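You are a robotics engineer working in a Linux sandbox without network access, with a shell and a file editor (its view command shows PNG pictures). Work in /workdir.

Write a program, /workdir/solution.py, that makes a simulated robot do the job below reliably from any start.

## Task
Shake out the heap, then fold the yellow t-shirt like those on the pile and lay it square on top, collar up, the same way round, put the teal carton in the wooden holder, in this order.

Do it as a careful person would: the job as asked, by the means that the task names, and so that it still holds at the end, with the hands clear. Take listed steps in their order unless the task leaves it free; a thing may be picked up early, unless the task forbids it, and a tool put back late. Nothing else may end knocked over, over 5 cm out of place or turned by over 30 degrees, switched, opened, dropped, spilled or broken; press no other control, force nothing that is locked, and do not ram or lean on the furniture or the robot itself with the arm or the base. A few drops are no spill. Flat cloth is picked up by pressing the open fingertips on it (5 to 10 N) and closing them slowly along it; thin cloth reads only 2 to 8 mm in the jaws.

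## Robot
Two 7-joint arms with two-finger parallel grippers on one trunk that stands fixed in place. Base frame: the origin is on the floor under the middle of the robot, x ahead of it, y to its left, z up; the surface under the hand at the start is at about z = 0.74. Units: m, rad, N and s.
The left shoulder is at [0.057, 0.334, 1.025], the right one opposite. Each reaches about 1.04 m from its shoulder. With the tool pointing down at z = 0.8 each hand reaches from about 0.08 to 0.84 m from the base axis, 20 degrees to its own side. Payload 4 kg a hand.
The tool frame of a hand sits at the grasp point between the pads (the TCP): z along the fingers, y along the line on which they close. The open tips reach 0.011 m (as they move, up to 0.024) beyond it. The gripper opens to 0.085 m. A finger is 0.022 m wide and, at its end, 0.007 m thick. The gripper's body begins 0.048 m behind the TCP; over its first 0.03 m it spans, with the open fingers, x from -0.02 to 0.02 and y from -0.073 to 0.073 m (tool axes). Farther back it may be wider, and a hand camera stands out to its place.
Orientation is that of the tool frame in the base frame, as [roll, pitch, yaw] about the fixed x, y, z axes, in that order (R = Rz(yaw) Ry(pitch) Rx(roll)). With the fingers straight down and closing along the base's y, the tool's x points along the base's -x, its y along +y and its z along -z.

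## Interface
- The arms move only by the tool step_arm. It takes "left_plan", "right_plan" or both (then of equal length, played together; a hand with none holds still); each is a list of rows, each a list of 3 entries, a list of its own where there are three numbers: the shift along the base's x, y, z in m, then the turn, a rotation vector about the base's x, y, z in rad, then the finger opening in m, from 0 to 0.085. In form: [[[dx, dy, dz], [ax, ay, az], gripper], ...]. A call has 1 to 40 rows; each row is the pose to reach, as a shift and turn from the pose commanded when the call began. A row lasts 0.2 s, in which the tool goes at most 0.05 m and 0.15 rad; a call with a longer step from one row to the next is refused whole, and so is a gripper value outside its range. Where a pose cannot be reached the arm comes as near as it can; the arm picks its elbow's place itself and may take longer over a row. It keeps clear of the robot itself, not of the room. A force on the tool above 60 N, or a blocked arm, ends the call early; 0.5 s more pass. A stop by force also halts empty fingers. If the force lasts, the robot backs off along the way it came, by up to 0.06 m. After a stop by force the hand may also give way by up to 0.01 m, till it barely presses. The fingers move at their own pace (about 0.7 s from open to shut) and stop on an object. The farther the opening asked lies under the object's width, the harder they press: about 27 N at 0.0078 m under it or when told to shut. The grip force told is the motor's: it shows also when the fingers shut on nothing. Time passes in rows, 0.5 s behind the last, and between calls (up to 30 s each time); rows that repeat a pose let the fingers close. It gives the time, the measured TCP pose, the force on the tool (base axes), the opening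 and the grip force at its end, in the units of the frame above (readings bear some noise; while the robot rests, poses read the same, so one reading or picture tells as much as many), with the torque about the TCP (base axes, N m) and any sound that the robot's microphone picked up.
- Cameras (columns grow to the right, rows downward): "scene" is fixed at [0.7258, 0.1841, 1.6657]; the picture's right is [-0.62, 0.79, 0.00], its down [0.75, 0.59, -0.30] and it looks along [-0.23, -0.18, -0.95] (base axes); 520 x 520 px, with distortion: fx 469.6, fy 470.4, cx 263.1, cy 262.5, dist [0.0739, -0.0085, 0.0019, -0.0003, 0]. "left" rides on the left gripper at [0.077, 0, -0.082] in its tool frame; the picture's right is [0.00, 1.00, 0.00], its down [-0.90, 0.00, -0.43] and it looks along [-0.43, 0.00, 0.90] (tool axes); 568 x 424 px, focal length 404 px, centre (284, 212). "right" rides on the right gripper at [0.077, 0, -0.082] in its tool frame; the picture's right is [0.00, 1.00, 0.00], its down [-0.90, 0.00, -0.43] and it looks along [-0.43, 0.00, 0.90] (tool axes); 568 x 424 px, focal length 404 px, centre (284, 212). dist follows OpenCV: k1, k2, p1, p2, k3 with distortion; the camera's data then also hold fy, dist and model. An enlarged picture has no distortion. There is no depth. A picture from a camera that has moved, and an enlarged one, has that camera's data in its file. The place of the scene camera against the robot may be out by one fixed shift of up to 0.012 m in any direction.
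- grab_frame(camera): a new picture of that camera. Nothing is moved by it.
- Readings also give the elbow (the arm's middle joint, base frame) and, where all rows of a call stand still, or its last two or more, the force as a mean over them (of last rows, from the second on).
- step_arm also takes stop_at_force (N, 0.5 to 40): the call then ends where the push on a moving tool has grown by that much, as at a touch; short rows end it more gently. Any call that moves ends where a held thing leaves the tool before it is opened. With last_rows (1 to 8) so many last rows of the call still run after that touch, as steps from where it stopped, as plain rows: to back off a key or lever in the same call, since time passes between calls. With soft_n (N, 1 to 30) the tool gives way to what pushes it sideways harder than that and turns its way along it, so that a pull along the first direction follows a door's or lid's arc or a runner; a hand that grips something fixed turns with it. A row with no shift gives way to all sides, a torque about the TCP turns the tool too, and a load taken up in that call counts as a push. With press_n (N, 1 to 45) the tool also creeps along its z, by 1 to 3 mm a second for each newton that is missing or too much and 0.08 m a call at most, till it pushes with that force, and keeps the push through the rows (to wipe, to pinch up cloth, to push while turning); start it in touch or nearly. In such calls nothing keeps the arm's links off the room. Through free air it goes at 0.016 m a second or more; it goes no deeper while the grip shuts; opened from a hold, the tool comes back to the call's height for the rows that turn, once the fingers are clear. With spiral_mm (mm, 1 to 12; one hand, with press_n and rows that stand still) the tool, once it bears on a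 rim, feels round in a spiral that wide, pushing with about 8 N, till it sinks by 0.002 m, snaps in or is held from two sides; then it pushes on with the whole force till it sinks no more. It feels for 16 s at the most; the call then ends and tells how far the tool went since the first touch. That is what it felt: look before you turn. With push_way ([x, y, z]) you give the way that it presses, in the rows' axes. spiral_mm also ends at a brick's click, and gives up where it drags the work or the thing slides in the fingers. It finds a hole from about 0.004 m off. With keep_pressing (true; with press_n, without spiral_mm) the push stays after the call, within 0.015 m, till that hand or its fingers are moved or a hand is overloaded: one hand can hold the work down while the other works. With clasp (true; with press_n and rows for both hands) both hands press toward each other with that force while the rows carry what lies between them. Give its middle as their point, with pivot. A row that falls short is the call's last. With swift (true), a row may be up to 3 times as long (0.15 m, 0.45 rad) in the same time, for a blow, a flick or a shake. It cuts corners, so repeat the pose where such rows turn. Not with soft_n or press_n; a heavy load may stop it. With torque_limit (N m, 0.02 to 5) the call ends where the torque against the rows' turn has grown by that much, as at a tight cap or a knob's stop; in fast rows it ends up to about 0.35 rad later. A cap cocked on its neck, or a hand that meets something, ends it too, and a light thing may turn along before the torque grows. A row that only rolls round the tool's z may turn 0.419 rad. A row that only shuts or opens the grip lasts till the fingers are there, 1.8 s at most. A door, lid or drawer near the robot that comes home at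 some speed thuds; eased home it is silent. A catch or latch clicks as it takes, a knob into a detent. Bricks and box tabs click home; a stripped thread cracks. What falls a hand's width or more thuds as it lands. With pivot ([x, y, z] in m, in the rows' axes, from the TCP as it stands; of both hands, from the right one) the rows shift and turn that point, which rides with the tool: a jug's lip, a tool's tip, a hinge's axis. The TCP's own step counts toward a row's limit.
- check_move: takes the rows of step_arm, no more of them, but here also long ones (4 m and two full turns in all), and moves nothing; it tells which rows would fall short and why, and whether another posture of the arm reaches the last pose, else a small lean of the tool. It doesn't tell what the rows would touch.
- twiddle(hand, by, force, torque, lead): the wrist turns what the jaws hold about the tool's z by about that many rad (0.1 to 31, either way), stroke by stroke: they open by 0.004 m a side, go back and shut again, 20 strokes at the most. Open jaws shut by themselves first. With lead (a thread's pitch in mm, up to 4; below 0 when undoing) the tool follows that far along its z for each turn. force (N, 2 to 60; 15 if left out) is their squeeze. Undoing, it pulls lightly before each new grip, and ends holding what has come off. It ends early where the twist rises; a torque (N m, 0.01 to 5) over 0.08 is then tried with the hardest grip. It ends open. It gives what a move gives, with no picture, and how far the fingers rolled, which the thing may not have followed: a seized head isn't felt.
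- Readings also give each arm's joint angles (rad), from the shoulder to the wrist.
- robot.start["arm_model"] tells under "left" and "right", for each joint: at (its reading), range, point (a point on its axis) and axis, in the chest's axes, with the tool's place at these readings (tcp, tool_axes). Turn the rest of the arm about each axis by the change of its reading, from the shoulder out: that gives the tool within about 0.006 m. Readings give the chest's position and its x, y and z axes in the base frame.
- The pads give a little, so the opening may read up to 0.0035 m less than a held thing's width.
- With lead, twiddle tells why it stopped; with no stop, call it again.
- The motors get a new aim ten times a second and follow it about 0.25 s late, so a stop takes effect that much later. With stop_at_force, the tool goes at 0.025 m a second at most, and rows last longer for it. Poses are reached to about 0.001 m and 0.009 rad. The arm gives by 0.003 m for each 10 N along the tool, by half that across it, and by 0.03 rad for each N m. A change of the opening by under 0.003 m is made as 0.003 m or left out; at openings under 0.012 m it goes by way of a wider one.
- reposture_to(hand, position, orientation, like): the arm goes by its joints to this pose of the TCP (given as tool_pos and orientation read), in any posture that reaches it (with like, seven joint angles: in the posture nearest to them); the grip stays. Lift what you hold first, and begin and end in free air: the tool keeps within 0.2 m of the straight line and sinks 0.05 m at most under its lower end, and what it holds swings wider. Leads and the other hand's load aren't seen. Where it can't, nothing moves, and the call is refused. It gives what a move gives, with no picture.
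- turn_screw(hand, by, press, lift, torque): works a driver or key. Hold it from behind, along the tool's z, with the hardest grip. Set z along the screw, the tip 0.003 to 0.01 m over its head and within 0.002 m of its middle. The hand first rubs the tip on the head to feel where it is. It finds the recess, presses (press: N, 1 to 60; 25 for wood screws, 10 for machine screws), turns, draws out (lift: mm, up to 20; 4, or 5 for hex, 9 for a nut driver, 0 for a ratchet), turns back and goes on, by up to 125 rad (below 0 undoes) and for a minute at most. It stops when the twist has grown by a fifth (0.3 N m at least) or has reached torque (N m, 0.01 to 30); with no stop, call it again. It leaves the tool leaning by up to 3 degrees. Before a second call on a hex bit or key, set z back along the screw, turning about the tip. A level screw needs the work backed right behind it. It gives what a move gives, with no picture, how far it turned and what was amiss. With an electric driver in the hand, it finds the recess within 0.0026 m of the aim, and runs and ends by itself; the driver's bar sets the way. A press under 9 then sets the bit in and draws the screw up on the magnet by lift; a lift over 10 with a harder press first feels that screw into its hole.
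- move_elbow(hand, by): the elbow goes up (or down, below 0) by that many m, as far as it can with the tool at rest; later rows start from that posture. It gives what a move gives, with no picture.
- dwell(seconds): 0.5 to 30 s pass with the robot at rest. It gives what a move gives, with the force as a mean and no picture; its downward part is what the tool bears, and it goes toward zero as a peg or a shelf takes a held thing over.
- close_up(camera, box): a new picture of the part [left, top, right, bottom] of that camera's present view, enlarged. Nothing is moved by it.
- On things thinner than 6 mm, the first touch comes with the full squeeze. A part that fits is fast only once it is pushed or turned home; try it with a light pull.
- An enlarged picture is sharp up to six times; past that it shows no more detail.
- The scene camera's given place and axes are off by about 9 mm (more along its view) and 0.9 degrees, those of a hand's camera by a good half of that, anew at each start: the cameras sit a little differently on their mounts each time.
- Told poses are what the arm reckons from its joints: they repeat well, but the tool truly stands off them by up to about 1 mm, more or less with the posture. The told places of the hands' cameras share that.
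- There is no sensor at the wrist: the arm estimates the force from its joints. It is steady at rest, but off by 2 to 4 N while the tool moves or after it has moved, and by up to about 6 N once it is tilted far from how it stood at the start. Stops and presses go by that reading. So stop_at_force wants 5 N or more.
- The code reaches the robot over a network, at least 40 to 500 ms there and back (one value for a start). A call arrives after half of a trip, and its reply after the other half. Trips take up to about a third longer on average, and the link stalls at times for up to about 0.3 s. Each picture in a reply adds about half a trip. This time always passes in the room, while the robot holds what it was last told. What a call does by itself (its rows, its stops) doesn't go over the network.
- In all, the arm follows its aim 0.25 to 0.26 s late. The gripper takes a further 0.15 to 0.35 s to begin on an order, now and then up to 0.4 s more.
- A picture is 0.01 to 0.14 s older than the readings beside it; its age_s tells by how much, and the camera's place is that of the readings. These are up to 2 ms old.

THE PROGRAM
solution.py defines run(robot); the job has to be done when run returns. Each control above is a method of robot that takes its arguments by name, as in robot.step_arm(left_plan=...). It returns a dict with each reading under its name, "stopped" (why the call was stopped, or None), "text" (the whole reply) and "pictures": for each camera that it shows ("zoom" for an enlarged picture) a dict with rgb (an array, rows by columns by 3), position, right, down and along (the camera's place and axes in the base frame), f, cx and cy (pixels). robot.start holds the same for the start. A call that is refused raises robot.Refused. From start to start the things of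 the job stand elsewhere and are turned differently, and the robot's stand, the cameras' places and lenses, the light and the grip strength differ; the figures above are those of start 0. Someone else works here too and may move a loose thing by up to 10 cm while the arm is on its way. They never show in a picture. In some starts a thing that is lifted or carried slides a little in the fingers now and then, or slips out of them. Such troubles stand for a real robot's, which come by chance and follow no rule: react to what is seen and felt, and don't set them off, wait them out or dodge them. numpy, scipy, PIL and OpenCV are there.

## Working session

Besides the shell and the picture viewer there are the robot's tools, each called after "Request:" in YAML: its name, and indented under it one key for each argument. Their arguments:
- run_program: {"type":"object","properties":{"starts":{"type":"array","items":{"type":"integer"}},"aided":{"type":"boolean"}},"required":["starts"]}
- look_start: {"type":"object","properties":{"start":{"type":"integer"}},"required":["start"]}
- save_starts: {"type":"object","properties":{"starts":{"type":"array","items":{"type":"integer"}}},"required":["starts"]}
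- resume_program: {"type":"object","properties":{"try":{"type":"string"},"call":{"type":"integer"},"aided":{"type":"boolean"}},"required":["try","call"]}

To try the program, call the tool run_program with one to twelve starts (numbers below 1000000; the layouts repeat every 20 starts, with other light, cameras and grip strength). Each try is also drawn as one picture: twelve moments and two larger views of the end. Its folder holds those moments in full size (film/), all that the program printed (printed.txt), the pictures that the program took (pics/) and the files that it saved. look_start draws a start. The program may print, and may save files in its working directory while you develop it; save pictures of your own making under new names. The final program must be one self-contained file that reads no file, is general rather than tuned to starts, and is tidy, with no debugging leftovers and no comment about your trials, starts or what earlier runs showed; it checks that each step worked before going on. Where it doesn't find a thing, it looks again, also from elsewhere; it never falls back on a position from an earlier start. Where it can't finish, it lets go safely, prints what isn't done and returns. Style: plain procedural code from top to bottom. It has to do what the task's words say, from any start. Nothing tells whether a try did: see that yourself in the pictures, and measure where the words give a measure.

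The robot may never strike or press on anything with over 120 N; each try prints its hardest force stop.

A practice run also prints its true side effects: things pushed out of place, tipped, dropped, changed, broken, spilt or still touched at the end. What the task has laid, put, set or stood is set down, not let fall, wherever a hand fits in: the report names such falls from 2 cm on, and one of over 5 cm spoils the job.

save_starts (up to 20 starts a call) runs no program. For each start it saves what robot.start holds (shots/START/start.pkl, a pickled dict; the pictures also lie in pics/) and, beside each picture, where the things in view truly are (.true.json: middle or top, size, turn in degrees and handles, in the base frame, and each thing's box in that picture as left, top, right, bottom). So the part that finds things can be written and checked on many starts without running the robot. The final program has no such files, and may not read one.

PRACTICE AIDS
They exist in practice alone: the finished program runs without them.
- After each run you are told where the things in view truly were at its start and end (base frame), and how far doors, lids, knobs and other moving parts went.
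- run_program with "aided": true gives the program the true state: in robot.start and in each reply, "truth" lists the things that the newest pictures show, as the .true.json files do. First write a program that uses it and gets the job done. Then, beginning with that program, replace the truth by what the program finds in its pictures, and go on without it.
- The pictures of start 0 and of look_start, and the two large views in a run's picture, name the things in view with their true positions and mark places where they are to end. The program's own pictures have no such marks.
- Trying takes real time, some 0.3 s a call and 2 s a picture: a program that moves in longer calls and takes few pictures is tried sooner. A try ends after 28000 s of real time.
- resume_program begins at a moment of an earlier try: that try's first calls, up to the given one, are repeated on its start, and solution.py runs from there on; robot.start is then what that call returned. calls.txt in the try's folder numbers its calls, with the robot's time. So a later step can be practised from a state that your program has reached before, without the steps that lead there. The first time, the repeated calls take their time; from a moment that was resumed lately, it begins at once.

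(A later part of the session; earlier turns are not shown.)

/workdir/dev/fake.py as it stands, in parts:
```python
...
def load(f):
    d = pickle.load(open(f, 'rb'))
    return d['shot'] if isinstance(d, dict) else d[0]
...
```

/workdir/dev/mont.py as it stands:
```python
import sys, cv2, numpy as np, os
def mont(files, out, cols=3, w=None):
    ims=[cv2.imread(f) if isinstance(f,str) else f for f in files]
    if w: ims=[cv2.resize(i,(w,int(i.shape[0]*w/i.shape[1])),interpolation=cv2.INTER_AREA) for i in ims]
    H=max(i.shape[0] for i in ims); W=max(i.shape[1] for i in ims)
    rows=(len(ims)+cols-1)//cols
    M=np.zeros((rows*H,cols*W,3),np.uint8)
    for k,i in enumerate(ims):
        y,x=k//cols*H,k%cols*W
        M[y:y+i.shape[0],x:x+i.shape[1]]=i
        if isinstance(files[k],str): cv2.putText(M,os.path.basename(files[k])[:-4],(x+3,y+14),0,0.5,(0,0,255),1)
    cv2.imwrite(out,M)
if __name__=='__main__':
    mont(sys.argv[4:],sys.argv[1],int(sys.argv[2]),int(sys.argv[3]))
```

```bash
cd /workdir; ls; ls dev; cat dev/a_core.py
```

```text
dev
pics
runs
shots
solution.py
start0
view
a_core.py
b_cloth.py
base.py
col.py
e1.py
e2.py
e3.py
e4.py
e5.py
e6.py
e7.py
fake.py
grid.py
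kin.py
kin2.py
last.sh
mont.py
"""Shake out a t-shirt, fold it, lay it on its pile, then put the carton in its holder."""
import cv2
import numpy as np
from scipy import ndimage, optimize
from scipy.spatial.transform import Rotation
import pickle, time  #DBG
_log = open('log.txt', 'w')  #DBG
def log(*a): print(*a, file=_log, flush=True)  #DBG

TABLE = 0.74
UP = np.array([0.0, 0.0, 1.0])
HANDS = ("left", "right")
SIDE = {"left": 1, "right": -1}
SHOULDER = {hand: np.array([0.06, 0.334 * SIDE[hand], 1.025]) for hand in HANDS}
UPPER_ARM, FOREARM, WRIST_TO_TCP = 0.421, 0.314, 0.309
ELBOW_UP = [0.24, 0.2, 0.05, 1.64, 0.03, 1.11, -0.21]
OPEN = 0.085
CLOTH_IN_JAWS = 0.0009

# The top view: rows run toward the robot, columns to its right.
PIXEL = 0.002
VIEW_X, VIEW_Y = (0.40, 1.10), (-0.50, 0.70)

bot = {}


class Failed(Exception):
    """A step cannot be finished."""


# ---------------------------------------------------------------- geometry

def unit(v):
    return np.asarray(v, float) / max(np.linalg.norm(v), 1e-9)


def heading(angle):
    return np.array([np.cos(angle), np.sin(angle)])


def bearing(v):
    return np.arctan2(v[1], v[0])


def wrap(angle, period=2 * np.pi):
    return (angle + period / 2) % period - period / 2


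def left_of(v):
    return np.array([-v[1], v[0]])


def at(xy, height):
    return np.array([xy[0], xy[1], TABLE + height])


def turn(vector):
    return Rotation.from_rotvec(vector).as_matrix()


def aim(yaw, tilt=0.0, toward=None):
    """Tool axes: fingers down, camera on the side of yaw, then the tips swung toward a bearing."""
    toward = yaw if toward is None else toward
    swing = turn(tilt * np.array([np.sin(toward), -np.cos(toward), 0.0]))
    return swing @ turn(yaw * UP) @ np.diag([1.0, -1.0, -1.0])


def outward(hand, point):
    return bearing(point[:2] - SHOULDER[hand][:2])


def arm_joints(hand, point, axes):
    """Elbow and wrist for a tool pose with the elbow up, or None where the arm does not reach."""
    wrist = point - WRIST_TO_TCP * axes[:, 2]
    span = wrist - SHOULDER[hand]
    length = np.linalg.norm(span)
    if not 0.27 < length < 0.715:
        return None
    rise = np.arcsin(span[2] / length) + np.arccos(
        (length ** 2 + UPPER_ARM ** 2 - FOREARM ** 2) / (2 * length * UPPER_ARM))
    elbow = SHOULDER[hand] + UPPER_ARM * np.append(np.cos(rise) * unit(span[:2]), np.sin(rise))
    return (elbow, wrist) if unit(wrist - elbow) @ axes[:, 2] > np.cos(1.9) else None


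def reaching(hand, point, yaw, least=0.0):
    """Tool axes with the least tilt away from the shoulder that lets the hand reach the point."""
    for tilt in np.arange(least, 1.55, 0.05):
        axes = aim(yaw, tilt, outward(hand, point))
        if arm_joints(hand, point, axes):
            break
    return axes


def arm_balls(hand, point, axes):
    """Centres and radii of balls that cover the hand, its camera and the arm."""
    joints = arm_joints(hand, point, axes)
    if joints is None:
        return None
    elbow, wrist = joints
    on_tool = np.array([[0, 0, 0, 0.025], [0, 0.04, -0.06, 0.03], [0, -0.04, -0.06, 0.03], [0.077, 0, -0.1, 0.035],
                        [0, 0, -0.12, 0.045], [0.05, 0, -0.17, 0.05], [0, 0, -0.21, 0.05], [0, 0, -0.26, 0.055]])
    links = np.vstack([np.linspace(wrist, elbow, 6), np.linspace(elbow, SHOULDER[hand], 6)])
    return np.vstack([point + on_tool[:, :3] @ axes.T, links]), np.append(on_tool[:, 3], np.full(12, 0.06))


def arm_gap(poses):
    """Least distance between the two arms at these poses; below zero where they meet or do not reach."""
    balls = [arm_balls(hand, *poses[hand][:2]) for hand in poses]
    if any(b is None for b in balls):
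        return -1.0
    if len(balls) == 1:
        return 1.0
    (a, ra), (b, rb) = balls
    return (np.linalg.norm(a[:, None] - b[None], axis=2) - ra[:, None] - rb[None]).min()


def clear_axes(points, yaws):
    """Tool axes for hands at these points, tilted as little as reach and the gap between the arms allow."""
    combos = [(0.0, {})]
    for hand, point in points.items():
        options = []
        for veer in (0.0, 0.5, 1.0):
            toward = outward(hand, point) - SIDE[hand] * veer
            tilts = [t for t in np.arange(0, 1.5, 0.1) if arm_joints(hand, point, aim(yaws[hand], t, toward))]
            options += [(t + 0.1 * veer, aim(yaws[hand], t, toward)) for t in tilts[:7:2]]
        options = options or [(9.0, reaching(hand, point, yaws[hand]))]
        combos = [(cost + more, {**chosen, hand: (point, axes)}) for cost, chosen in combos for more, axes in options]
    widest = None
    for _, chosen in sorted(combos, key=lambda combo: combo[0]):
        gap = arm_gap(chosen)
        if widest is None or gap > widest[0]:
            widest = gap, chosen
        if gap > 0.035:
            break
    return {hand: pose[1] for hand, pose in widest[1].items()}


# ---------------------------------------------------------------- moving

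def place(hand):
    return np.array(bot["reading"][hand + "_tool_pos"], float)


def attitude(hand):
    return Rotation.from_euler("xyz", bot["reading"][hand + "_orientation"]).as_matrix()


def jaws(hand):
    return bot["reading"][hand + "_opening"]


def holds_cloth(hand):
    return bot["goal"][hand][2] < 0.002 and jaws(hand) > CLOTH_IN_JAWS


def move(paths, pace=0.045, rest=0, **options):
    """Take each hand through its (point, axes, opening) stations, in step; None keeps a value.

    Returns why the move was stopped, or None.
    """
    paths = {hand: path if isinstance(path, list) else [path] for hand, path in paths.items()}
    swift = pace > 0.05
    rows = {hand: [bot["goal"][hand]] for hand in paths}
    for station in range(max(map(len, paths.values()))):
        legs = {}
        for hand, path in paths.items():
            start = rows[hand][-1]
            end = [s if e is None else e for s, e in zip(start, path[min(station, len(path) - 1)])]
            legs[hand] = start, end[0] - start[0], Rotation.from_matrix(end[1] @ start[1].T).as_rotvec(), end[2]
        count = max(max(np.linalg.norm(shift) / pace, np.linalg.norm(spin) / (0.28 if swift else 0.14), 1)
                    for _, shift, spin, _ in legs.values())
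        for share in np.linspace(0, 1, int(np.ceil(count)) + 1)[1:]:
            for hand, (start, shift, spin, opening) in legs.items():
                rows[hand].append((start[0] + share * shift, turn(share * spin) @ start[1], opening))
    rows = {hand: row[1:] + row[-1:] * (rest + swift) for hand, row in rows.items()}
    if swift:
        options["swift"] = True
    for first in range(0, max(map(len, rows.values())), 40):
        plans = {}
        for hand in rows:
            point, axes, _ = bot["goal"][hand]
            plans[hand + "_plan"] = [[(p - point).tolist(), Rotation.from_matrix(a @ axes.T).as_rotvec().tolist(), float(o)]
                                     for p, a, o in rows[hand][first:first + 40]]
        _t = time.time()  #DBG
        bot["reading"] = bot["robot"].step_arm(**plans, **options)
        stopped = bot["reading"]["stopped"]
        for hand in rows:
            point, axes, opening = rows[hand][first:first + 40][-1]
            log(' ', hand[0], 't=%.1f' % bot['reading']['time'], 'w%.0f' % (time.time() - _t), np.round(place(hand), 3), 'e%.3f' % np.linalg.norm(place(hand) - point), 'r%.2f' % Rotation.from_matrix(attitude(hand) @ axes.T).magnitude(), jaws(hand), bot['reading'][hand + '_wrist_force'], np.round(bot['reading'][hand + '_joint angles'], 1).tolist(), (stopped or '')[:90])  #DBG
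            if "press_n" in options:
                point = place(hand) - 0.0003 * options["press_n"] * UP
            elif stopped or np.linalg.norm(place(hand) - point) > 0.003:
                point, axes = place(hand), attitude(hand)
            bot["goal"][hand] = point, axes, opening
        if stopped:
            return stopped
    return None


def shift(hands, by, opening=None, **options):
    return move({hand: (bot["goal"][hand][0] + by, None, opening) for hand in hands}, **options)


def rest_pose(hand):
    return np.array([0.45, 0.33 * SIDE[hand], 1.05]), aim(0, 0.2), OPEN


def settle_posture(hand):
    """Bring an empty hand to its rest pose with the elbow up and the last joint in mid range."""
    point, axes, _ = rest_pose(hand)
    bot["reading"] = bot["robot"].reposture_to(hand=hand, position=point.tolist(), like=ELBOW_UP,
                                               orientation=Rotation.from_matrix(axes).as_euler("xyz").tolist())
    log('posture', hand, bot['reading']['time'], bot['reading'][hand + '_joint angles'])  #DBG
    bot["goal"][hand] = place(hand), attitude(hand), bot["goal"][hand][2]


def begin(robot):
    bot.update(robot=robot, reading=robot.start)
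    bot["goal"] = {hand: (place(hand), attitude(hand), min(jaws(hand), OPEN)) for hand in HANDS}
    bot["goal"] = {h: (p, a, o if o > 0.02 else 0.0) for h, (p, a, o) in bot["goal"].items()}  #DBG


# ---------------------------------------------------------------- seeing

def picture(camera, box=None):
    if box is None:
        reply = bot["robot"].grab_frame(camera=camera)
    else:
        reply = bot["robot"].close_up(camera=camera, box=box)
    bot['truth'] = {t['name']: t for t in (reply.get('truth') or [])[::-1]} or bot.get('truth', {})  #DBG
    return reply["pictures"][camera if box is None else "zoom"]


def project(shot, points):
    offset = points - shot["position"]
    depth = np.maximum(offset @ shot["along"], 1e-3)
    return (shot["cx"] + shot["f"] * (offset @ shot["right"]) / depth,
            shot["cy"] + shot["f"] * (offset @ shot["down"]) / depth)


def to_table(pixels):
    """Top view pixels (column, row) as places (x, y)."""
    return np.array([VIEW_X[1], VIEW_Y[1]]) - PIXEL * np.asarray(pixels, float)[..., ::-1]


def to_view(places):
    return ((np.array([VIEW_X[1], VIEW_Y[1]]) - np.asarray(places)) / PIXEL)[..., ::-1]


def view_grid():
    rows, columns = np.mgrid[:round(np.ptp(VIEW_X) / PIXEL), :round(np.ptp(VIEW_Y) / PIXEL)]
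    return to_table(np.dstack([columns, rows]))


GRID = view_grid()


def top_view(shot, height=0.003):
    """The picture as seen from straight above, true at this height, with the table made neutral grey."""
    u, v = project(shot, np.dstack([GRID, np.full(GRID.shape[:2], TABLE + height)]))
    view = cv2.remap(shot["rgb"].astype(np.float32), u.astype(np.float32), v.astype(np.float32), cv2.INTER_LINEAR)
    colours = shot["rgb"][::4, ::4].reshape(-1, 3).astype(np.float32)
    pale = colours[np.ptp(colours, axis=1) < 0.25 * colours.max(axis=1)]
    bright = pale[pale[:, 1] >= np.percentile(pale[:, 1], 60)] if len(pale) else colours
    return view / np.maximum(np.median(bright, axis=0), 1).astype(np.float32)


def hsv(view):
    return cv2.split(cv2.cvtColor(cv2.GaussianBlur(view, (0, 0), 0.7), cv2.COLOR_RGB2HSV))


def yellow(view):
    hue, saturation, value = hsv(view)
    return (hue > 35) & (hue < 60) & (saturation > 0.48) & (value > 0.08)


def disc(radius):
    size = 2 * max(round(radius / PIXEL), 1) + 1
    return cv2.getStructuringElement(cv2.MORPH_ELLIPSE, (size, size))


def blobs(mask, least_area):
    """The filled connected parts of a mask, the largest first."""
    labels, count = ndimage.label(cv2.morphologyEx(mask.astype(np.uint8), cv2.MORPH_OPEN, disc(0.002)))
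    sizes = np.bincount(labels.ravel())[1:] * PIXEL ** 2
    return [ndimage.binary_fill_holes(labels == k + 1) for k in np.argsort(-sizes) if sizes[k] >= least_area]


def area(mask):
    return mask.sum() * PIXEL ** 2


def outline(mask):
    contours, _ = cv2.findContours(mask.astype(np.uint8), cv2.RETR_EXTERNAL, cv2.CHAIN_APPROX_NONE)
    return to_table(max(contours, key=len)[:, 0])


def sample(image, places):
    pixels = to_view(places)
    return ndimage.map_coordinates(image.astype(np.float32), [pixels[..., 1], pixels[..., 0]], order=1)

def dump(name, shot, view=None, marks=(), **extra):  #DBG
    bot['n'] = bot.get('n', 0) + 1  #DBG
    name = '%02d_%s' % (bot['n'], name)  #DBG
    pickle.dump(dict(shot=shot, truth=bot.get('truth'), **extra), open(name + '.pkl', 'wb'))  #DBG
    if view is None:  #DBG
        cv2.imwrite(name + '.png', shot['rgb'][:, :, ::-1]); return  #DBG
    im = np.clip(view[:, :, ::-1] * 215, 0, 255).astype(np.uint8).copy()  #DBG
    for m in marks:  #DBG
        q = np.round(to_view(np.atleast_2d(m)[:, :2])).astype(np.int32)  #DBG
        cv2.circle(im, tuple(map(int, q[0])), 3, (0, 0, 255), 1)  #DBG
        cv2.polylines(im, [q], False, (255, 0, 0), 1)  #DBG
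    cv2.imwrite(name + '.png', im[30:340, 220:560] if not extra.get('pile') else im[70:340, 10:280])  #DBG
    t = bot.get('truth', {}).get('yellow t-shirt')  #DBG
    log('DUMP', name, {k: t[k] for k in ('own_corners', 'neck', 'lies_open', 'top_z')} if t else '')  #DBG
```

```bash
cd /workdir; cat dev/b_cloth.py; cat dev/e7.py; cat dev/fake.py; cat dev/grid.py; cat dev/last.sh
```

```text
# ---------------------------------------------------------------- handling cloth

LAY_X, LAY_Y = 0.505, -0.08


def fingertips(axes, opening):
    """From the TCP to the lowest edge of the fingertips."""
    return axes @ [-0.011 * np.clip(8 * axes[2, 0], -1, 1), 0, 0.024 - 0.013 * (opening / OPEN) ** 2]


def pinch_poses(hand, spot, across, opening):
    """Reachable (cost, point, axes, yaw) to pinch a spot, the best first; the jaws should close along across."""
    poses = []
    radial = outward(hand, spot)
    for twist in np.arange(-1.5, 1.51, 0.15):
        yaw = radial + wrap(bearing(across) + np.pi / 2 + twist - radial, np.pi)
        for tilt in np.arange(0, 1.01, 0.1):
            axes = aim(yaw, tilt)
            point = at(spot, 0) - fingertips(axes, opening)
            if arm_joints(hand, point, axes) and arm_joints(hand, point + 0.08 * UP, axes):
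                poses.append((twist ** 2 + 0.6 * tilt ** 2, point, axes, yaw))
    return sorted(poses, key=lambda pose: pose[0])


def plan_pinch(spots, opening=0.05):
    """(cost, {hand: (point, axes, yaw)}) for {hand: (spot, across)} with the arms clear of each other."""
    choices = {hand: pinch_poses(hand, *spots[hand], opening) for hand in spots}
    combos = [(0.0, {})]
    for hand, poses in choices.items():
        combos = [(cost + pose[0], {**chosen, hand: pose[1:]}) for cost, chosen in combos for pose in poses[:60]]
    for cost, chosen in sorted(combos, key=lambda combo: combo[0])[:1500:1 if len(spots) == 1 else 3]:
        if arm_gap(chosen) > 0.025:
            return cost, chosen
    return np.inf, None


def approach(poses, opening, height=0.08):
    """Bring the hands over their poses, and the idle hand out of the way."""
    goals = {hand: (poses[hand][0] + height * UP, poses[hand][1], opening) if hand in poses else rest_pose(hand)
             for hand in HANDS}
    now = {hand: bot["goal"][hand] for hand in HANDS}
    if max(np.linalg.norm(goals[hand][0] - now[hand][0]) for hand in poses) > 0.2:
        aside = {hand: goals[hand][0] + [0, 0.06 * SIDE[hand], 0.06] for hand in poses}
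        goals = {hand: [(aside[hand], reaching(hand, aside[hand], poses[hand][2]), opening), goals[hand]]
                 if hand in poses else goals[hand] for hand in HANDS}
    move(goals, pace=0.09)


def pinch(poses, opening=0.05):
    """Press the open fingertips on the cloth and close them; tells whether every hand has cloth."""
    approach(poses, opening)
    move({hand: (pose[0] + 0.003 * UP, None, None) for hand, pose in poses.items()}, pace=0.03)
    move({hand: [(None, None, opening), (None, None, 0.0)] for hand in poses}, press_n=7, push_way=[0, 0, -1])
    return all(holds_cloth(hand) for hand in poses)


def let_go(hands, away, opening=0.04):
    """Open the jaws and leave upward, a little the given way."""
    move({hand: (None, None, opening) for hand in hands})
    shift(hands, np.append(away, 0.08))


def carry(points, yaws, least=0.0):
    """Stations of the holding hands for lists of points."""
    return {hand: [(p, reaching(hand, p, yaws[hand], least), None) for p in points[hand]] for hand in points}


def shake(hands):
    """Jerk the hanging shirt up and down, to and fro."""
    jerks = [np.array([0.05, 0, -0.09]), np.array([0.05, 0, -0.09]), np.zeros(3), np.zeros(3)] * 3
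    return move({hand: [(bot["goal"][hand][0] + jerk, None, None) for jerk in jerks] for hand in hands}, pace=0.14)


def trail_out(hand, yaw):
    """Let the shirt hang from one hand, shake it, and lay it out lengthwise."""
    yaws = {hand: yaw}
    start, end = np.array([0.87, LAY_Y - 0.15 * -SIDE[hand]]), np.array([0.50, LAY_Y + 0.15 * -SIDE[hand]])
    here = place(hand)[:2]
    rise = [at(here, 0.12), at(0.7 * here + 0.3 * start, 0.32), at(start - [0.07, 0], 0.6)]
    move(carry({hand: rise}, yaws))
    shake([hand])
    dump('hang', picture('scene'))  #DBG
    path = [at(start + share * (end - start), 0.5 - share * 0.46) for share in np.linspace(0, 1, 5)]
    move(carry({hand: path}, yaws))
    let_go([hand], 0.04 * unit(end - start))


def hold_line(x, height, width):
    return {hand: at([x, LAY_Y + SIDE[hand] * width / 2], height) for hand in HANDS}


def spread_out(yaws):
    """Lift the shirt by two points, pull it taut, shake it, and lay it out toward the robot."""
    line = (place("left") - place("right"))[:2]
    middle, width = (place("left") + place("right"))[:2] / 2, np.linalg.norm(line)
    swing = wrap(np.pi / 2 - bearing(line))
    stations = {hand: [] for hand in HANDS}
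    for share, height in ((0, 0.12), (0.25, 0.24), (0.5, 0.34), (0.75, 0.44), (1, 0.52)):
        centre = middle + share * (np.array([0.74, LAY_Y]) - middle)
        half = 0.47 * width * heading(bearing(line) + share * swing)
        points = {hand: at(centre + SIDE[hand] * half, height) for hand in HANDS}
        axes = clear_axes(points, {hand: np.clip(yaws[hand] + share * swing, -2.0, 2.0) for hand in HANDS})
        for hand in HANDS:
            stations[hand].append((points[hand], axes[hand], None))
    yaws = {hand: np.clip(yaws[hand] + swing, -2.0, 2.0) for hand in HANDS}
    log('gaps', [round(float(arm_gap({h: stations[h][k] for h in HANDS})), 3) for k in range(5)])  #DBG
    move(stations)
    extra = (0.54 - width) / 2
    move({hand: (bot["goal"][hand][0] + [0, SIDE[hand] * extra, 0], None, None) for hand in HANDS},
         pace=0.003, stop_at_force=5)
    width = place("left")[1] - place("right")[1] - 0.012
    log('WIDTH', width)  #DBG
    move(carry({hand: [point] for hand, point in hold_line(0.78, 0.54, width).items()}, yaws))
    shake(HANDS)
    dump('hang', picture('scene'))  #DBG
    path = [hold_line(0.91 + share * (LAY_X - 0.91), 0.42 - share * 0.385, width) for share in np.linspace(0, 1, 5)]
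    move(carry({hand: [line[hand] for line in path] for hand in HANDS}, yaws), pace=0.04)
    let_go(HANDS, [-0.04, 0])


def look_at_table():
    """Top view and mask of the loose shirt."""
    move({"left": rest_pose("left"), "right": (np.array([0.53, LAY_Y, 1.3]), aim(0, 0.55), OPEN)}, pace=0.09)
    shot = picture("right")
    view = top_view(shot)
    found = blobs(yellow(view) & (GRID[..., 1] < 0.27), 0.005)
    bot['shot'] = shot  #DBG
    return view, found[0]


def corners(mask):
    """The corners of the shirt's hull in order, each as (place, way out, share of cloth around it)."""
    hull = cv2.convexHull(outline(mask).astype(np.float32))
    found = []
    cloth = GRID[mask]
    for point in cv2.approxPolyDP(hull, 0.014, True)[:, 0]:
        near = cloth[np.linalg.norm(cloth - point, axis=1) < 0.05]
        found.append((point.astype(float), unit(point - near.mean(axis=0)), len(near) * PIXEL ** 2 / (np.pi * 0.05 ** 2)))
    return found


def grip_at(corner, inset=0.014):
    return corner[0] - inset * corner[1], corner[1]

def run(robot):
    begin(robot)
    for hand in HANDS:
        settle_posture(hand)
    last = None
    for it in range(5):
        view, mask = look_at_table()
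        cs = corners(mask)
        length = max(np.linalg.norm(a[0] - b[0]) for a in cs for b in cs)
        zoom = picture('right', [120, 40, 448, 286])
        options = []
        if length < 0.38:
            for c in cs:
                for hand in HANDS:
                    cost, poses = plan_pinch({hand: grip_at(c)})
                    options.append((0.2 * cost + 10 * c[2] - (10 * c[0][0] if it else 0), poses, [c]))
        else:
            for a, b in zip(cs, cs[1:] + cs[:1]):
                d = np.linalg.norm(a[0] - b[0])
                if 0.18 < d < 0.44:
                    for p, q in ((a, b), (b, a)):
                        if abs(wrap(bearing(p[0] - q[0]) - np.pi / 2)) < 1.9:
                            cost, poses = plan_pinch({'left': grip_at(p), 'right': grip_at(q)})
                            options.append((0.2 * cost + 8 * (a[2] + b[2]) + 5 * abs(d - 0.3) + (2 if max(a[0][0], b[0][0]) < 0.58 else 0), poses, [p, q]))
        if not options: break
        cost, poses, used = min(options, key=lambda o: o[0])
        dump('look', bot['shot'], view, [np.array([c[0], c[0] + 0.03 * c[1]]) for c in used] + [c[0] for c in cs], zoom=zoom)
        log('IT', it, 'area %.3f length %.3f' % (area(mask), length), cost)
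        if it == 4 or poses is None: break
        if not pinch(poses):
            log('MISSED')
            let_go(list(poses), [0, 0]); continue
        if len(poses) == 1:
            hand, = poses
            trail_out(hand, poses[hand][2])
        else:
            spread_out({h: poses[h][2] for h in poses})
"""kinematics-free stand-in to catch plain errors: poses are reached exactly, pictures are stored ones"""
import pickle, sys, os, numpy as np, time
from scipy.spatial.transform import Rotation as Rot
class Fake:
    class Refused(Exception): pass
    def __init__(s, shots):
        s.start = pickle.load(open('/workdir/shots/0/start.pkl', 'rb')); s.r = dict(s.start); s.shots = shots; s.k = 0
    def reposture_to(s, hand, position, orientation, like=None):
        s.r[hand + '_tool_pos'] = position; s.r[hand + '_orientation'] = orientation; return dict(s.r)
    def step_arm(s, left_plan=None, right_plan=None, swift=False, **k):
        for h, pl in (('left', left_plan), ('right', right_plan)):
            if pl is None: continue
            assert 1 <= len(pl) <= 40
            p, R = np.zeros(3), Rot.identity()
            for d, a, g in pl:
                assert np.linalg.norm(d - p) <= (0.15 if swift else 0.05) + 1e-9, (d, p)
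                assert (Rot.from_rotvec(a) * R.inv()).magnitude() <= (0.45 if swift else 0.15)
                assert 0 <= g <= 0.085
                p, R = np.array(d), Rot.from_rotvec(a)
            if 'stop_at_force' in k: p = p * 0.1; s.r['stopped'] = 'touch'
            else: s.r['stopped'] = None
            s.r[h + '_tool_pos'] = (s.r[h + '_tool_pos'] + p).tolist()
            s.r[h + '_orientation'] = (R * Rot.from_euler('xyz', s.r[h + '_orientation'])).as_euler('xyz').tolist()
            s.r[h + '_opening'] = max(g, 0.003)
        s.r['time'] += 0.2 * len(left_plan or right_plan) + 0.5
        return dict(s.r)
    def dwell(s, seconds): return dict(s.r)
    def grab_frame(s, camera):
        if camera == 'scene': return dict(s.r, pictures=s.start['pictures'])
        s.k += 1
        return dict(s.r, pictures={camera: s.shots[min(s.k - 1, len(s.shots) - 1)]})
    def close_up(s, camera, box): return dict(s.r, pictures={'zoom': s.shots[min(max(s.k - 1, 0), len(s.shots) - 1)]})
def load(f):
    d = pickle.load(open(f, 'rb'))
    return d['shot'] if isinstance(d, dict) else d[0]
if __name__ == '__main__':
    shots = [load(f) for f in sys.argv[1:]]
    os.makedirs('/tmp/fake', exist_ok=True); os.chdir('/tmp/fake'); sys.path.insert(0, '/workdir')
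    import solution
    t = time.time(); solution.run(Fake(shots)); print('ok', time.time() - t)
import sys,glob,os,cv2,numpy as np,re
run=sys.argv[1]; pat=sys.argv[2]; w=int(sys.argv[3]) if len(sys.argv)>3 else 260
only=sys.argv[4].split(',') if len(sys.argv)>4 else None
rows=[]
for d in sorted(glob.glob(f'/workdir/runs/{run}_start*'),key=lambda s:int(s.split('start')[1])):
    if only and d.split('start')[1] not in only: continue
    fs=[f for f in sorted(glob.glob(d+'/*.png'),key=os.path.basename) if re.search(pat,os.path.basename(f))]
    ims=[]
    for f in fs:
        i=cv2.imread(f); h=int(w*310/340); k=min(w/i.shape[1],h/i.shape[0]); i=cv2.resize(i,None,fx=k,fy=k,interpolation=cv2.INTER_AREA if k<1 else cv2.INTER_CUBIC)
        c=np.zeros((h,w,3),np.uint8); c[:i.shape[0],:i.shape[1]]=i[:h,:w]
        cv2.putText(c,d.split('start')[1]+' '+os.path.basename(f)[:-4],(2,h-4),0,0.42,(0,0,255),1); ims.append(c)
    if ims: rows.append(ims)
n=max(map(len,rows)); per=max(1,2000//(n*w)) 
if n*w>2000:
    c=2000//w; rows=[r[i:i+c] for r in rows for i in range(0,len(r),c)]; n=c
R=[np.hstack(r+[np.zeros_like(r[0])]*(n-len(r))) for r in rows]
while len(R)%per: R.append(np.zeros_like(R[0]))
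cv2.imwrite('/workdir/view/m.jpg',np.vstack([np.hstack(R[i:i+per]) for i in range(0,len(R),per)]),[cv2.IMWRITE_JPEG_QUALITY,90])
#!/bin/bash
# usage: last.sh cols width files...
cd /workdir; date; d=$(ls -d runs/* | tail -1); echo $d; tail -1 $d/calls.txt; cut -c1-250 $d/log.txt | tail -${N:-40}; tail -5 $d/printed.txt; cd $d; c=$1; w=$2; shift; shift; python3 ../../dev/mont.py ../../view/m.jpg $c $w $(for f in "$@"; do [ -f $f.png ] && echo $f.png; done)
```

```bash
cd /workdir; python3 dev/grid.py 009 look 200; ls runs; cat shots/0/pics/*scene.true.json | head -80
```

```text
002_start0
003_start0
004_start0
004_start13
004_start15
004_start5
005_start15
006_start15
007_start15
008_start15
009_start0
009_start1
009_start11
009_start14
009_start2
009_start3
009_start4
009_start5
009_start6
009_start7
009_start8
009_start9
{"time_s": 0.0, "things": [{"name": "yellow t-shirt", "centre": [0.678, 0.07, 0.775], "corners": [[0.559, 0.064, 0.751], [0.649, -0.036, 0.742], [0.771, 0.069, 0.747], [0.687, 0.174, 0.747]], "top_z": 0.857, "own_corners": [[0.722, 0.063, 0.741], [0.672, 0.043, 0.742], [0.562, 0.061, 0.741], [0.718, 0.128, 0.741]], "lies_open": 0.18, "neck": [0.649, 0.071, 0.796], "box": [180, 292, 265, 404]}, {"name": "teal carton", "centre": [0.574, 0.291, 0.763], "size": [0.038, 0.07, 0.028], "yaw": -92.0, "tilt": 0, "foot_top_z": [0.749, 0.777], "box": [330, 357, 372, 401]}, {"name": "wooden holder", "top": [0.719, 0.277, 0.753], "size": [0.056, 0.096], "yaw": -96.0}, {"name": "folded yellow t-shirt", "centre": [0.66, 0.446, 0.78], "size": [0.189, 0.229, 0.021], "yaw": -95.0, "tilt": 0, "foot_top_z": [0.77, 0.791], "box": [323, 396, 475, 530]}, {"name": "pile board", "centre": [0.661, 0.405, 0.753], "size": [0.32, 0.27, 0.027], "yaw": -96.0, "tilt": 0, "foot_top_z":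 [0.74, 0.767], "box": [258, 343, 494, 531]}, {"name": "folded yellow t-shirt", "centre": [0.67, 0.445, 0.759], "size": [0.189, 0.229, 0.021], "yaw": -97.0, "tilt": 0, "foot_top_z": [0.747, 0.771], "box": [323, 470, 470, 530]}]}
```

View /workdir/view/m.jpg

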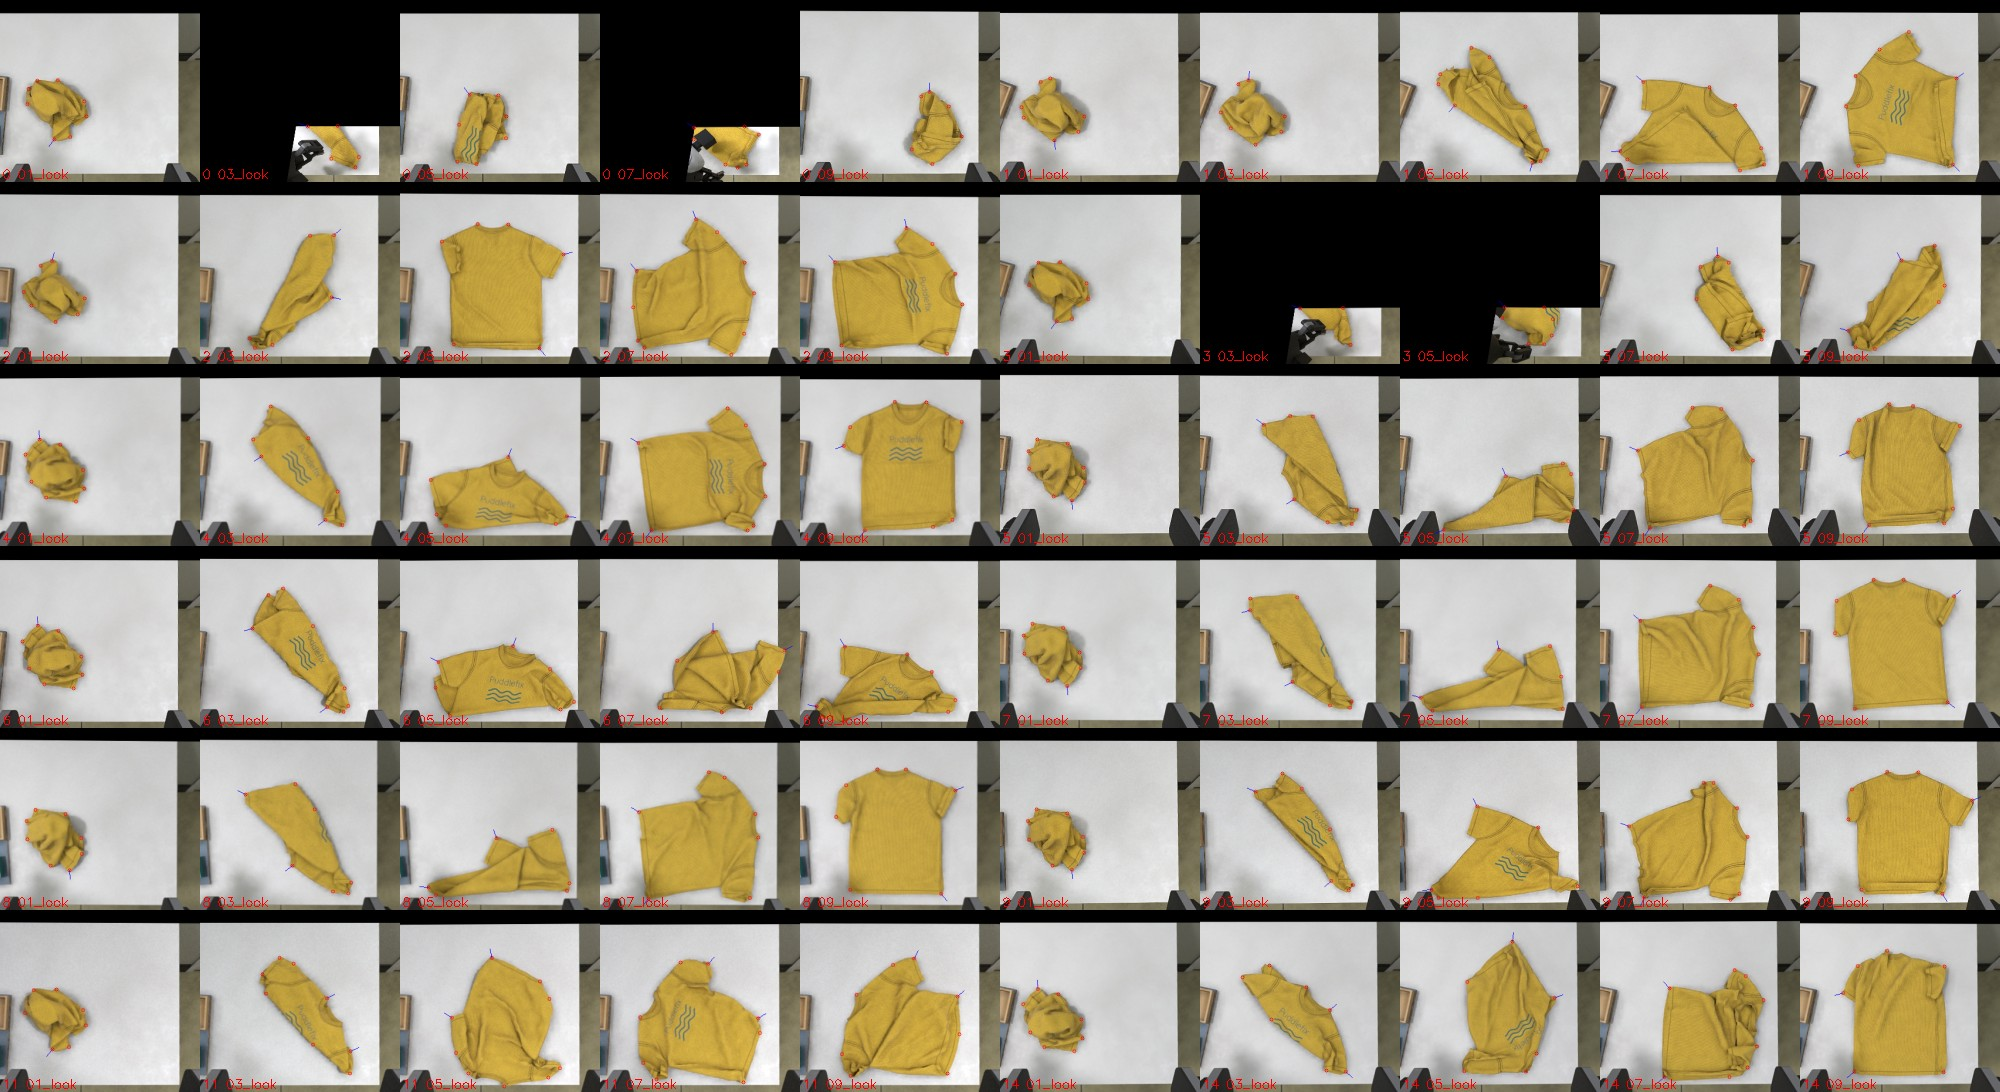

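View /workdir/start0/pics/000_scene.png

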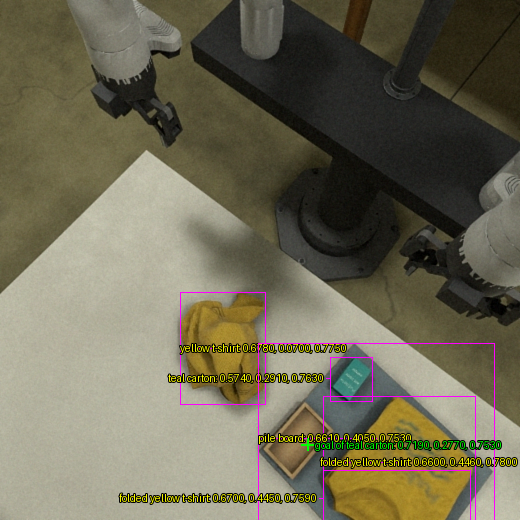

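```bash
cd /workdir; cat > dev/show.py <<'E'
import sys,pickle,cv2,numpy as np
ims=[]
for f in sys.argv[2:]:
    d=pickle.load(open(f,'rb')); s=d.get('zoom') or d['shot']
    ims.append(cv2.resize(s['rgb'][:,:,::-1],(760,568),interpolation=cv2.INTER_CUBIC))
c=int(sys.argv[1])
while len(ims)%c: ims.append(ims[0]*0)
cv2.imwrite('view/m.jpg',np.vstack([np.hstack(ims[i:i+c]) for i in range(0,len(ims),c)]))
E
python3 dev/show.py 2 runs/009_start8/09_look.pkl runs/009_start7/09_look.pkl runs/009_start9/09_look.pkl runs/009_start14/09_look.pkl; tail -3 runs/009_start8/calls.txt; tail -3 runs/009_start7/calls.txt; grep DUMP runs/009_start8/log.txt | tail -1;  grep DUMP runs/009_start7/log.txt | tail -1
```

```text
57 166.2 s step_arm
58 166.6 s grab_frame
59 167.2 s close_up
57 149.9 s step_arm
58 150.1 s grab_frame
59 150.5 s close_up
DUMP 09_look {'own_corners': [[0.481, -0.225, 0.749], [0.488, 0.073, 0.742], [0.785, 0.087, 0.746], [0.846, -0.259, 0.755]], 'neck': [0.902, -0.053, 0.742], 'lies_open': 0.92, 'top_z': 0.762}
DUMP 09_look {'own_corners': [[0.502, -0.249, 0.756], [0.482, 0.063, 0.752], [0.805, 0.086, 0.741], [0.859, -0.273, 0.765]], 'neck': [0.912, -0.047, 0.742], 'lies_open': 0.92, 'top_z': 0.765}
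```

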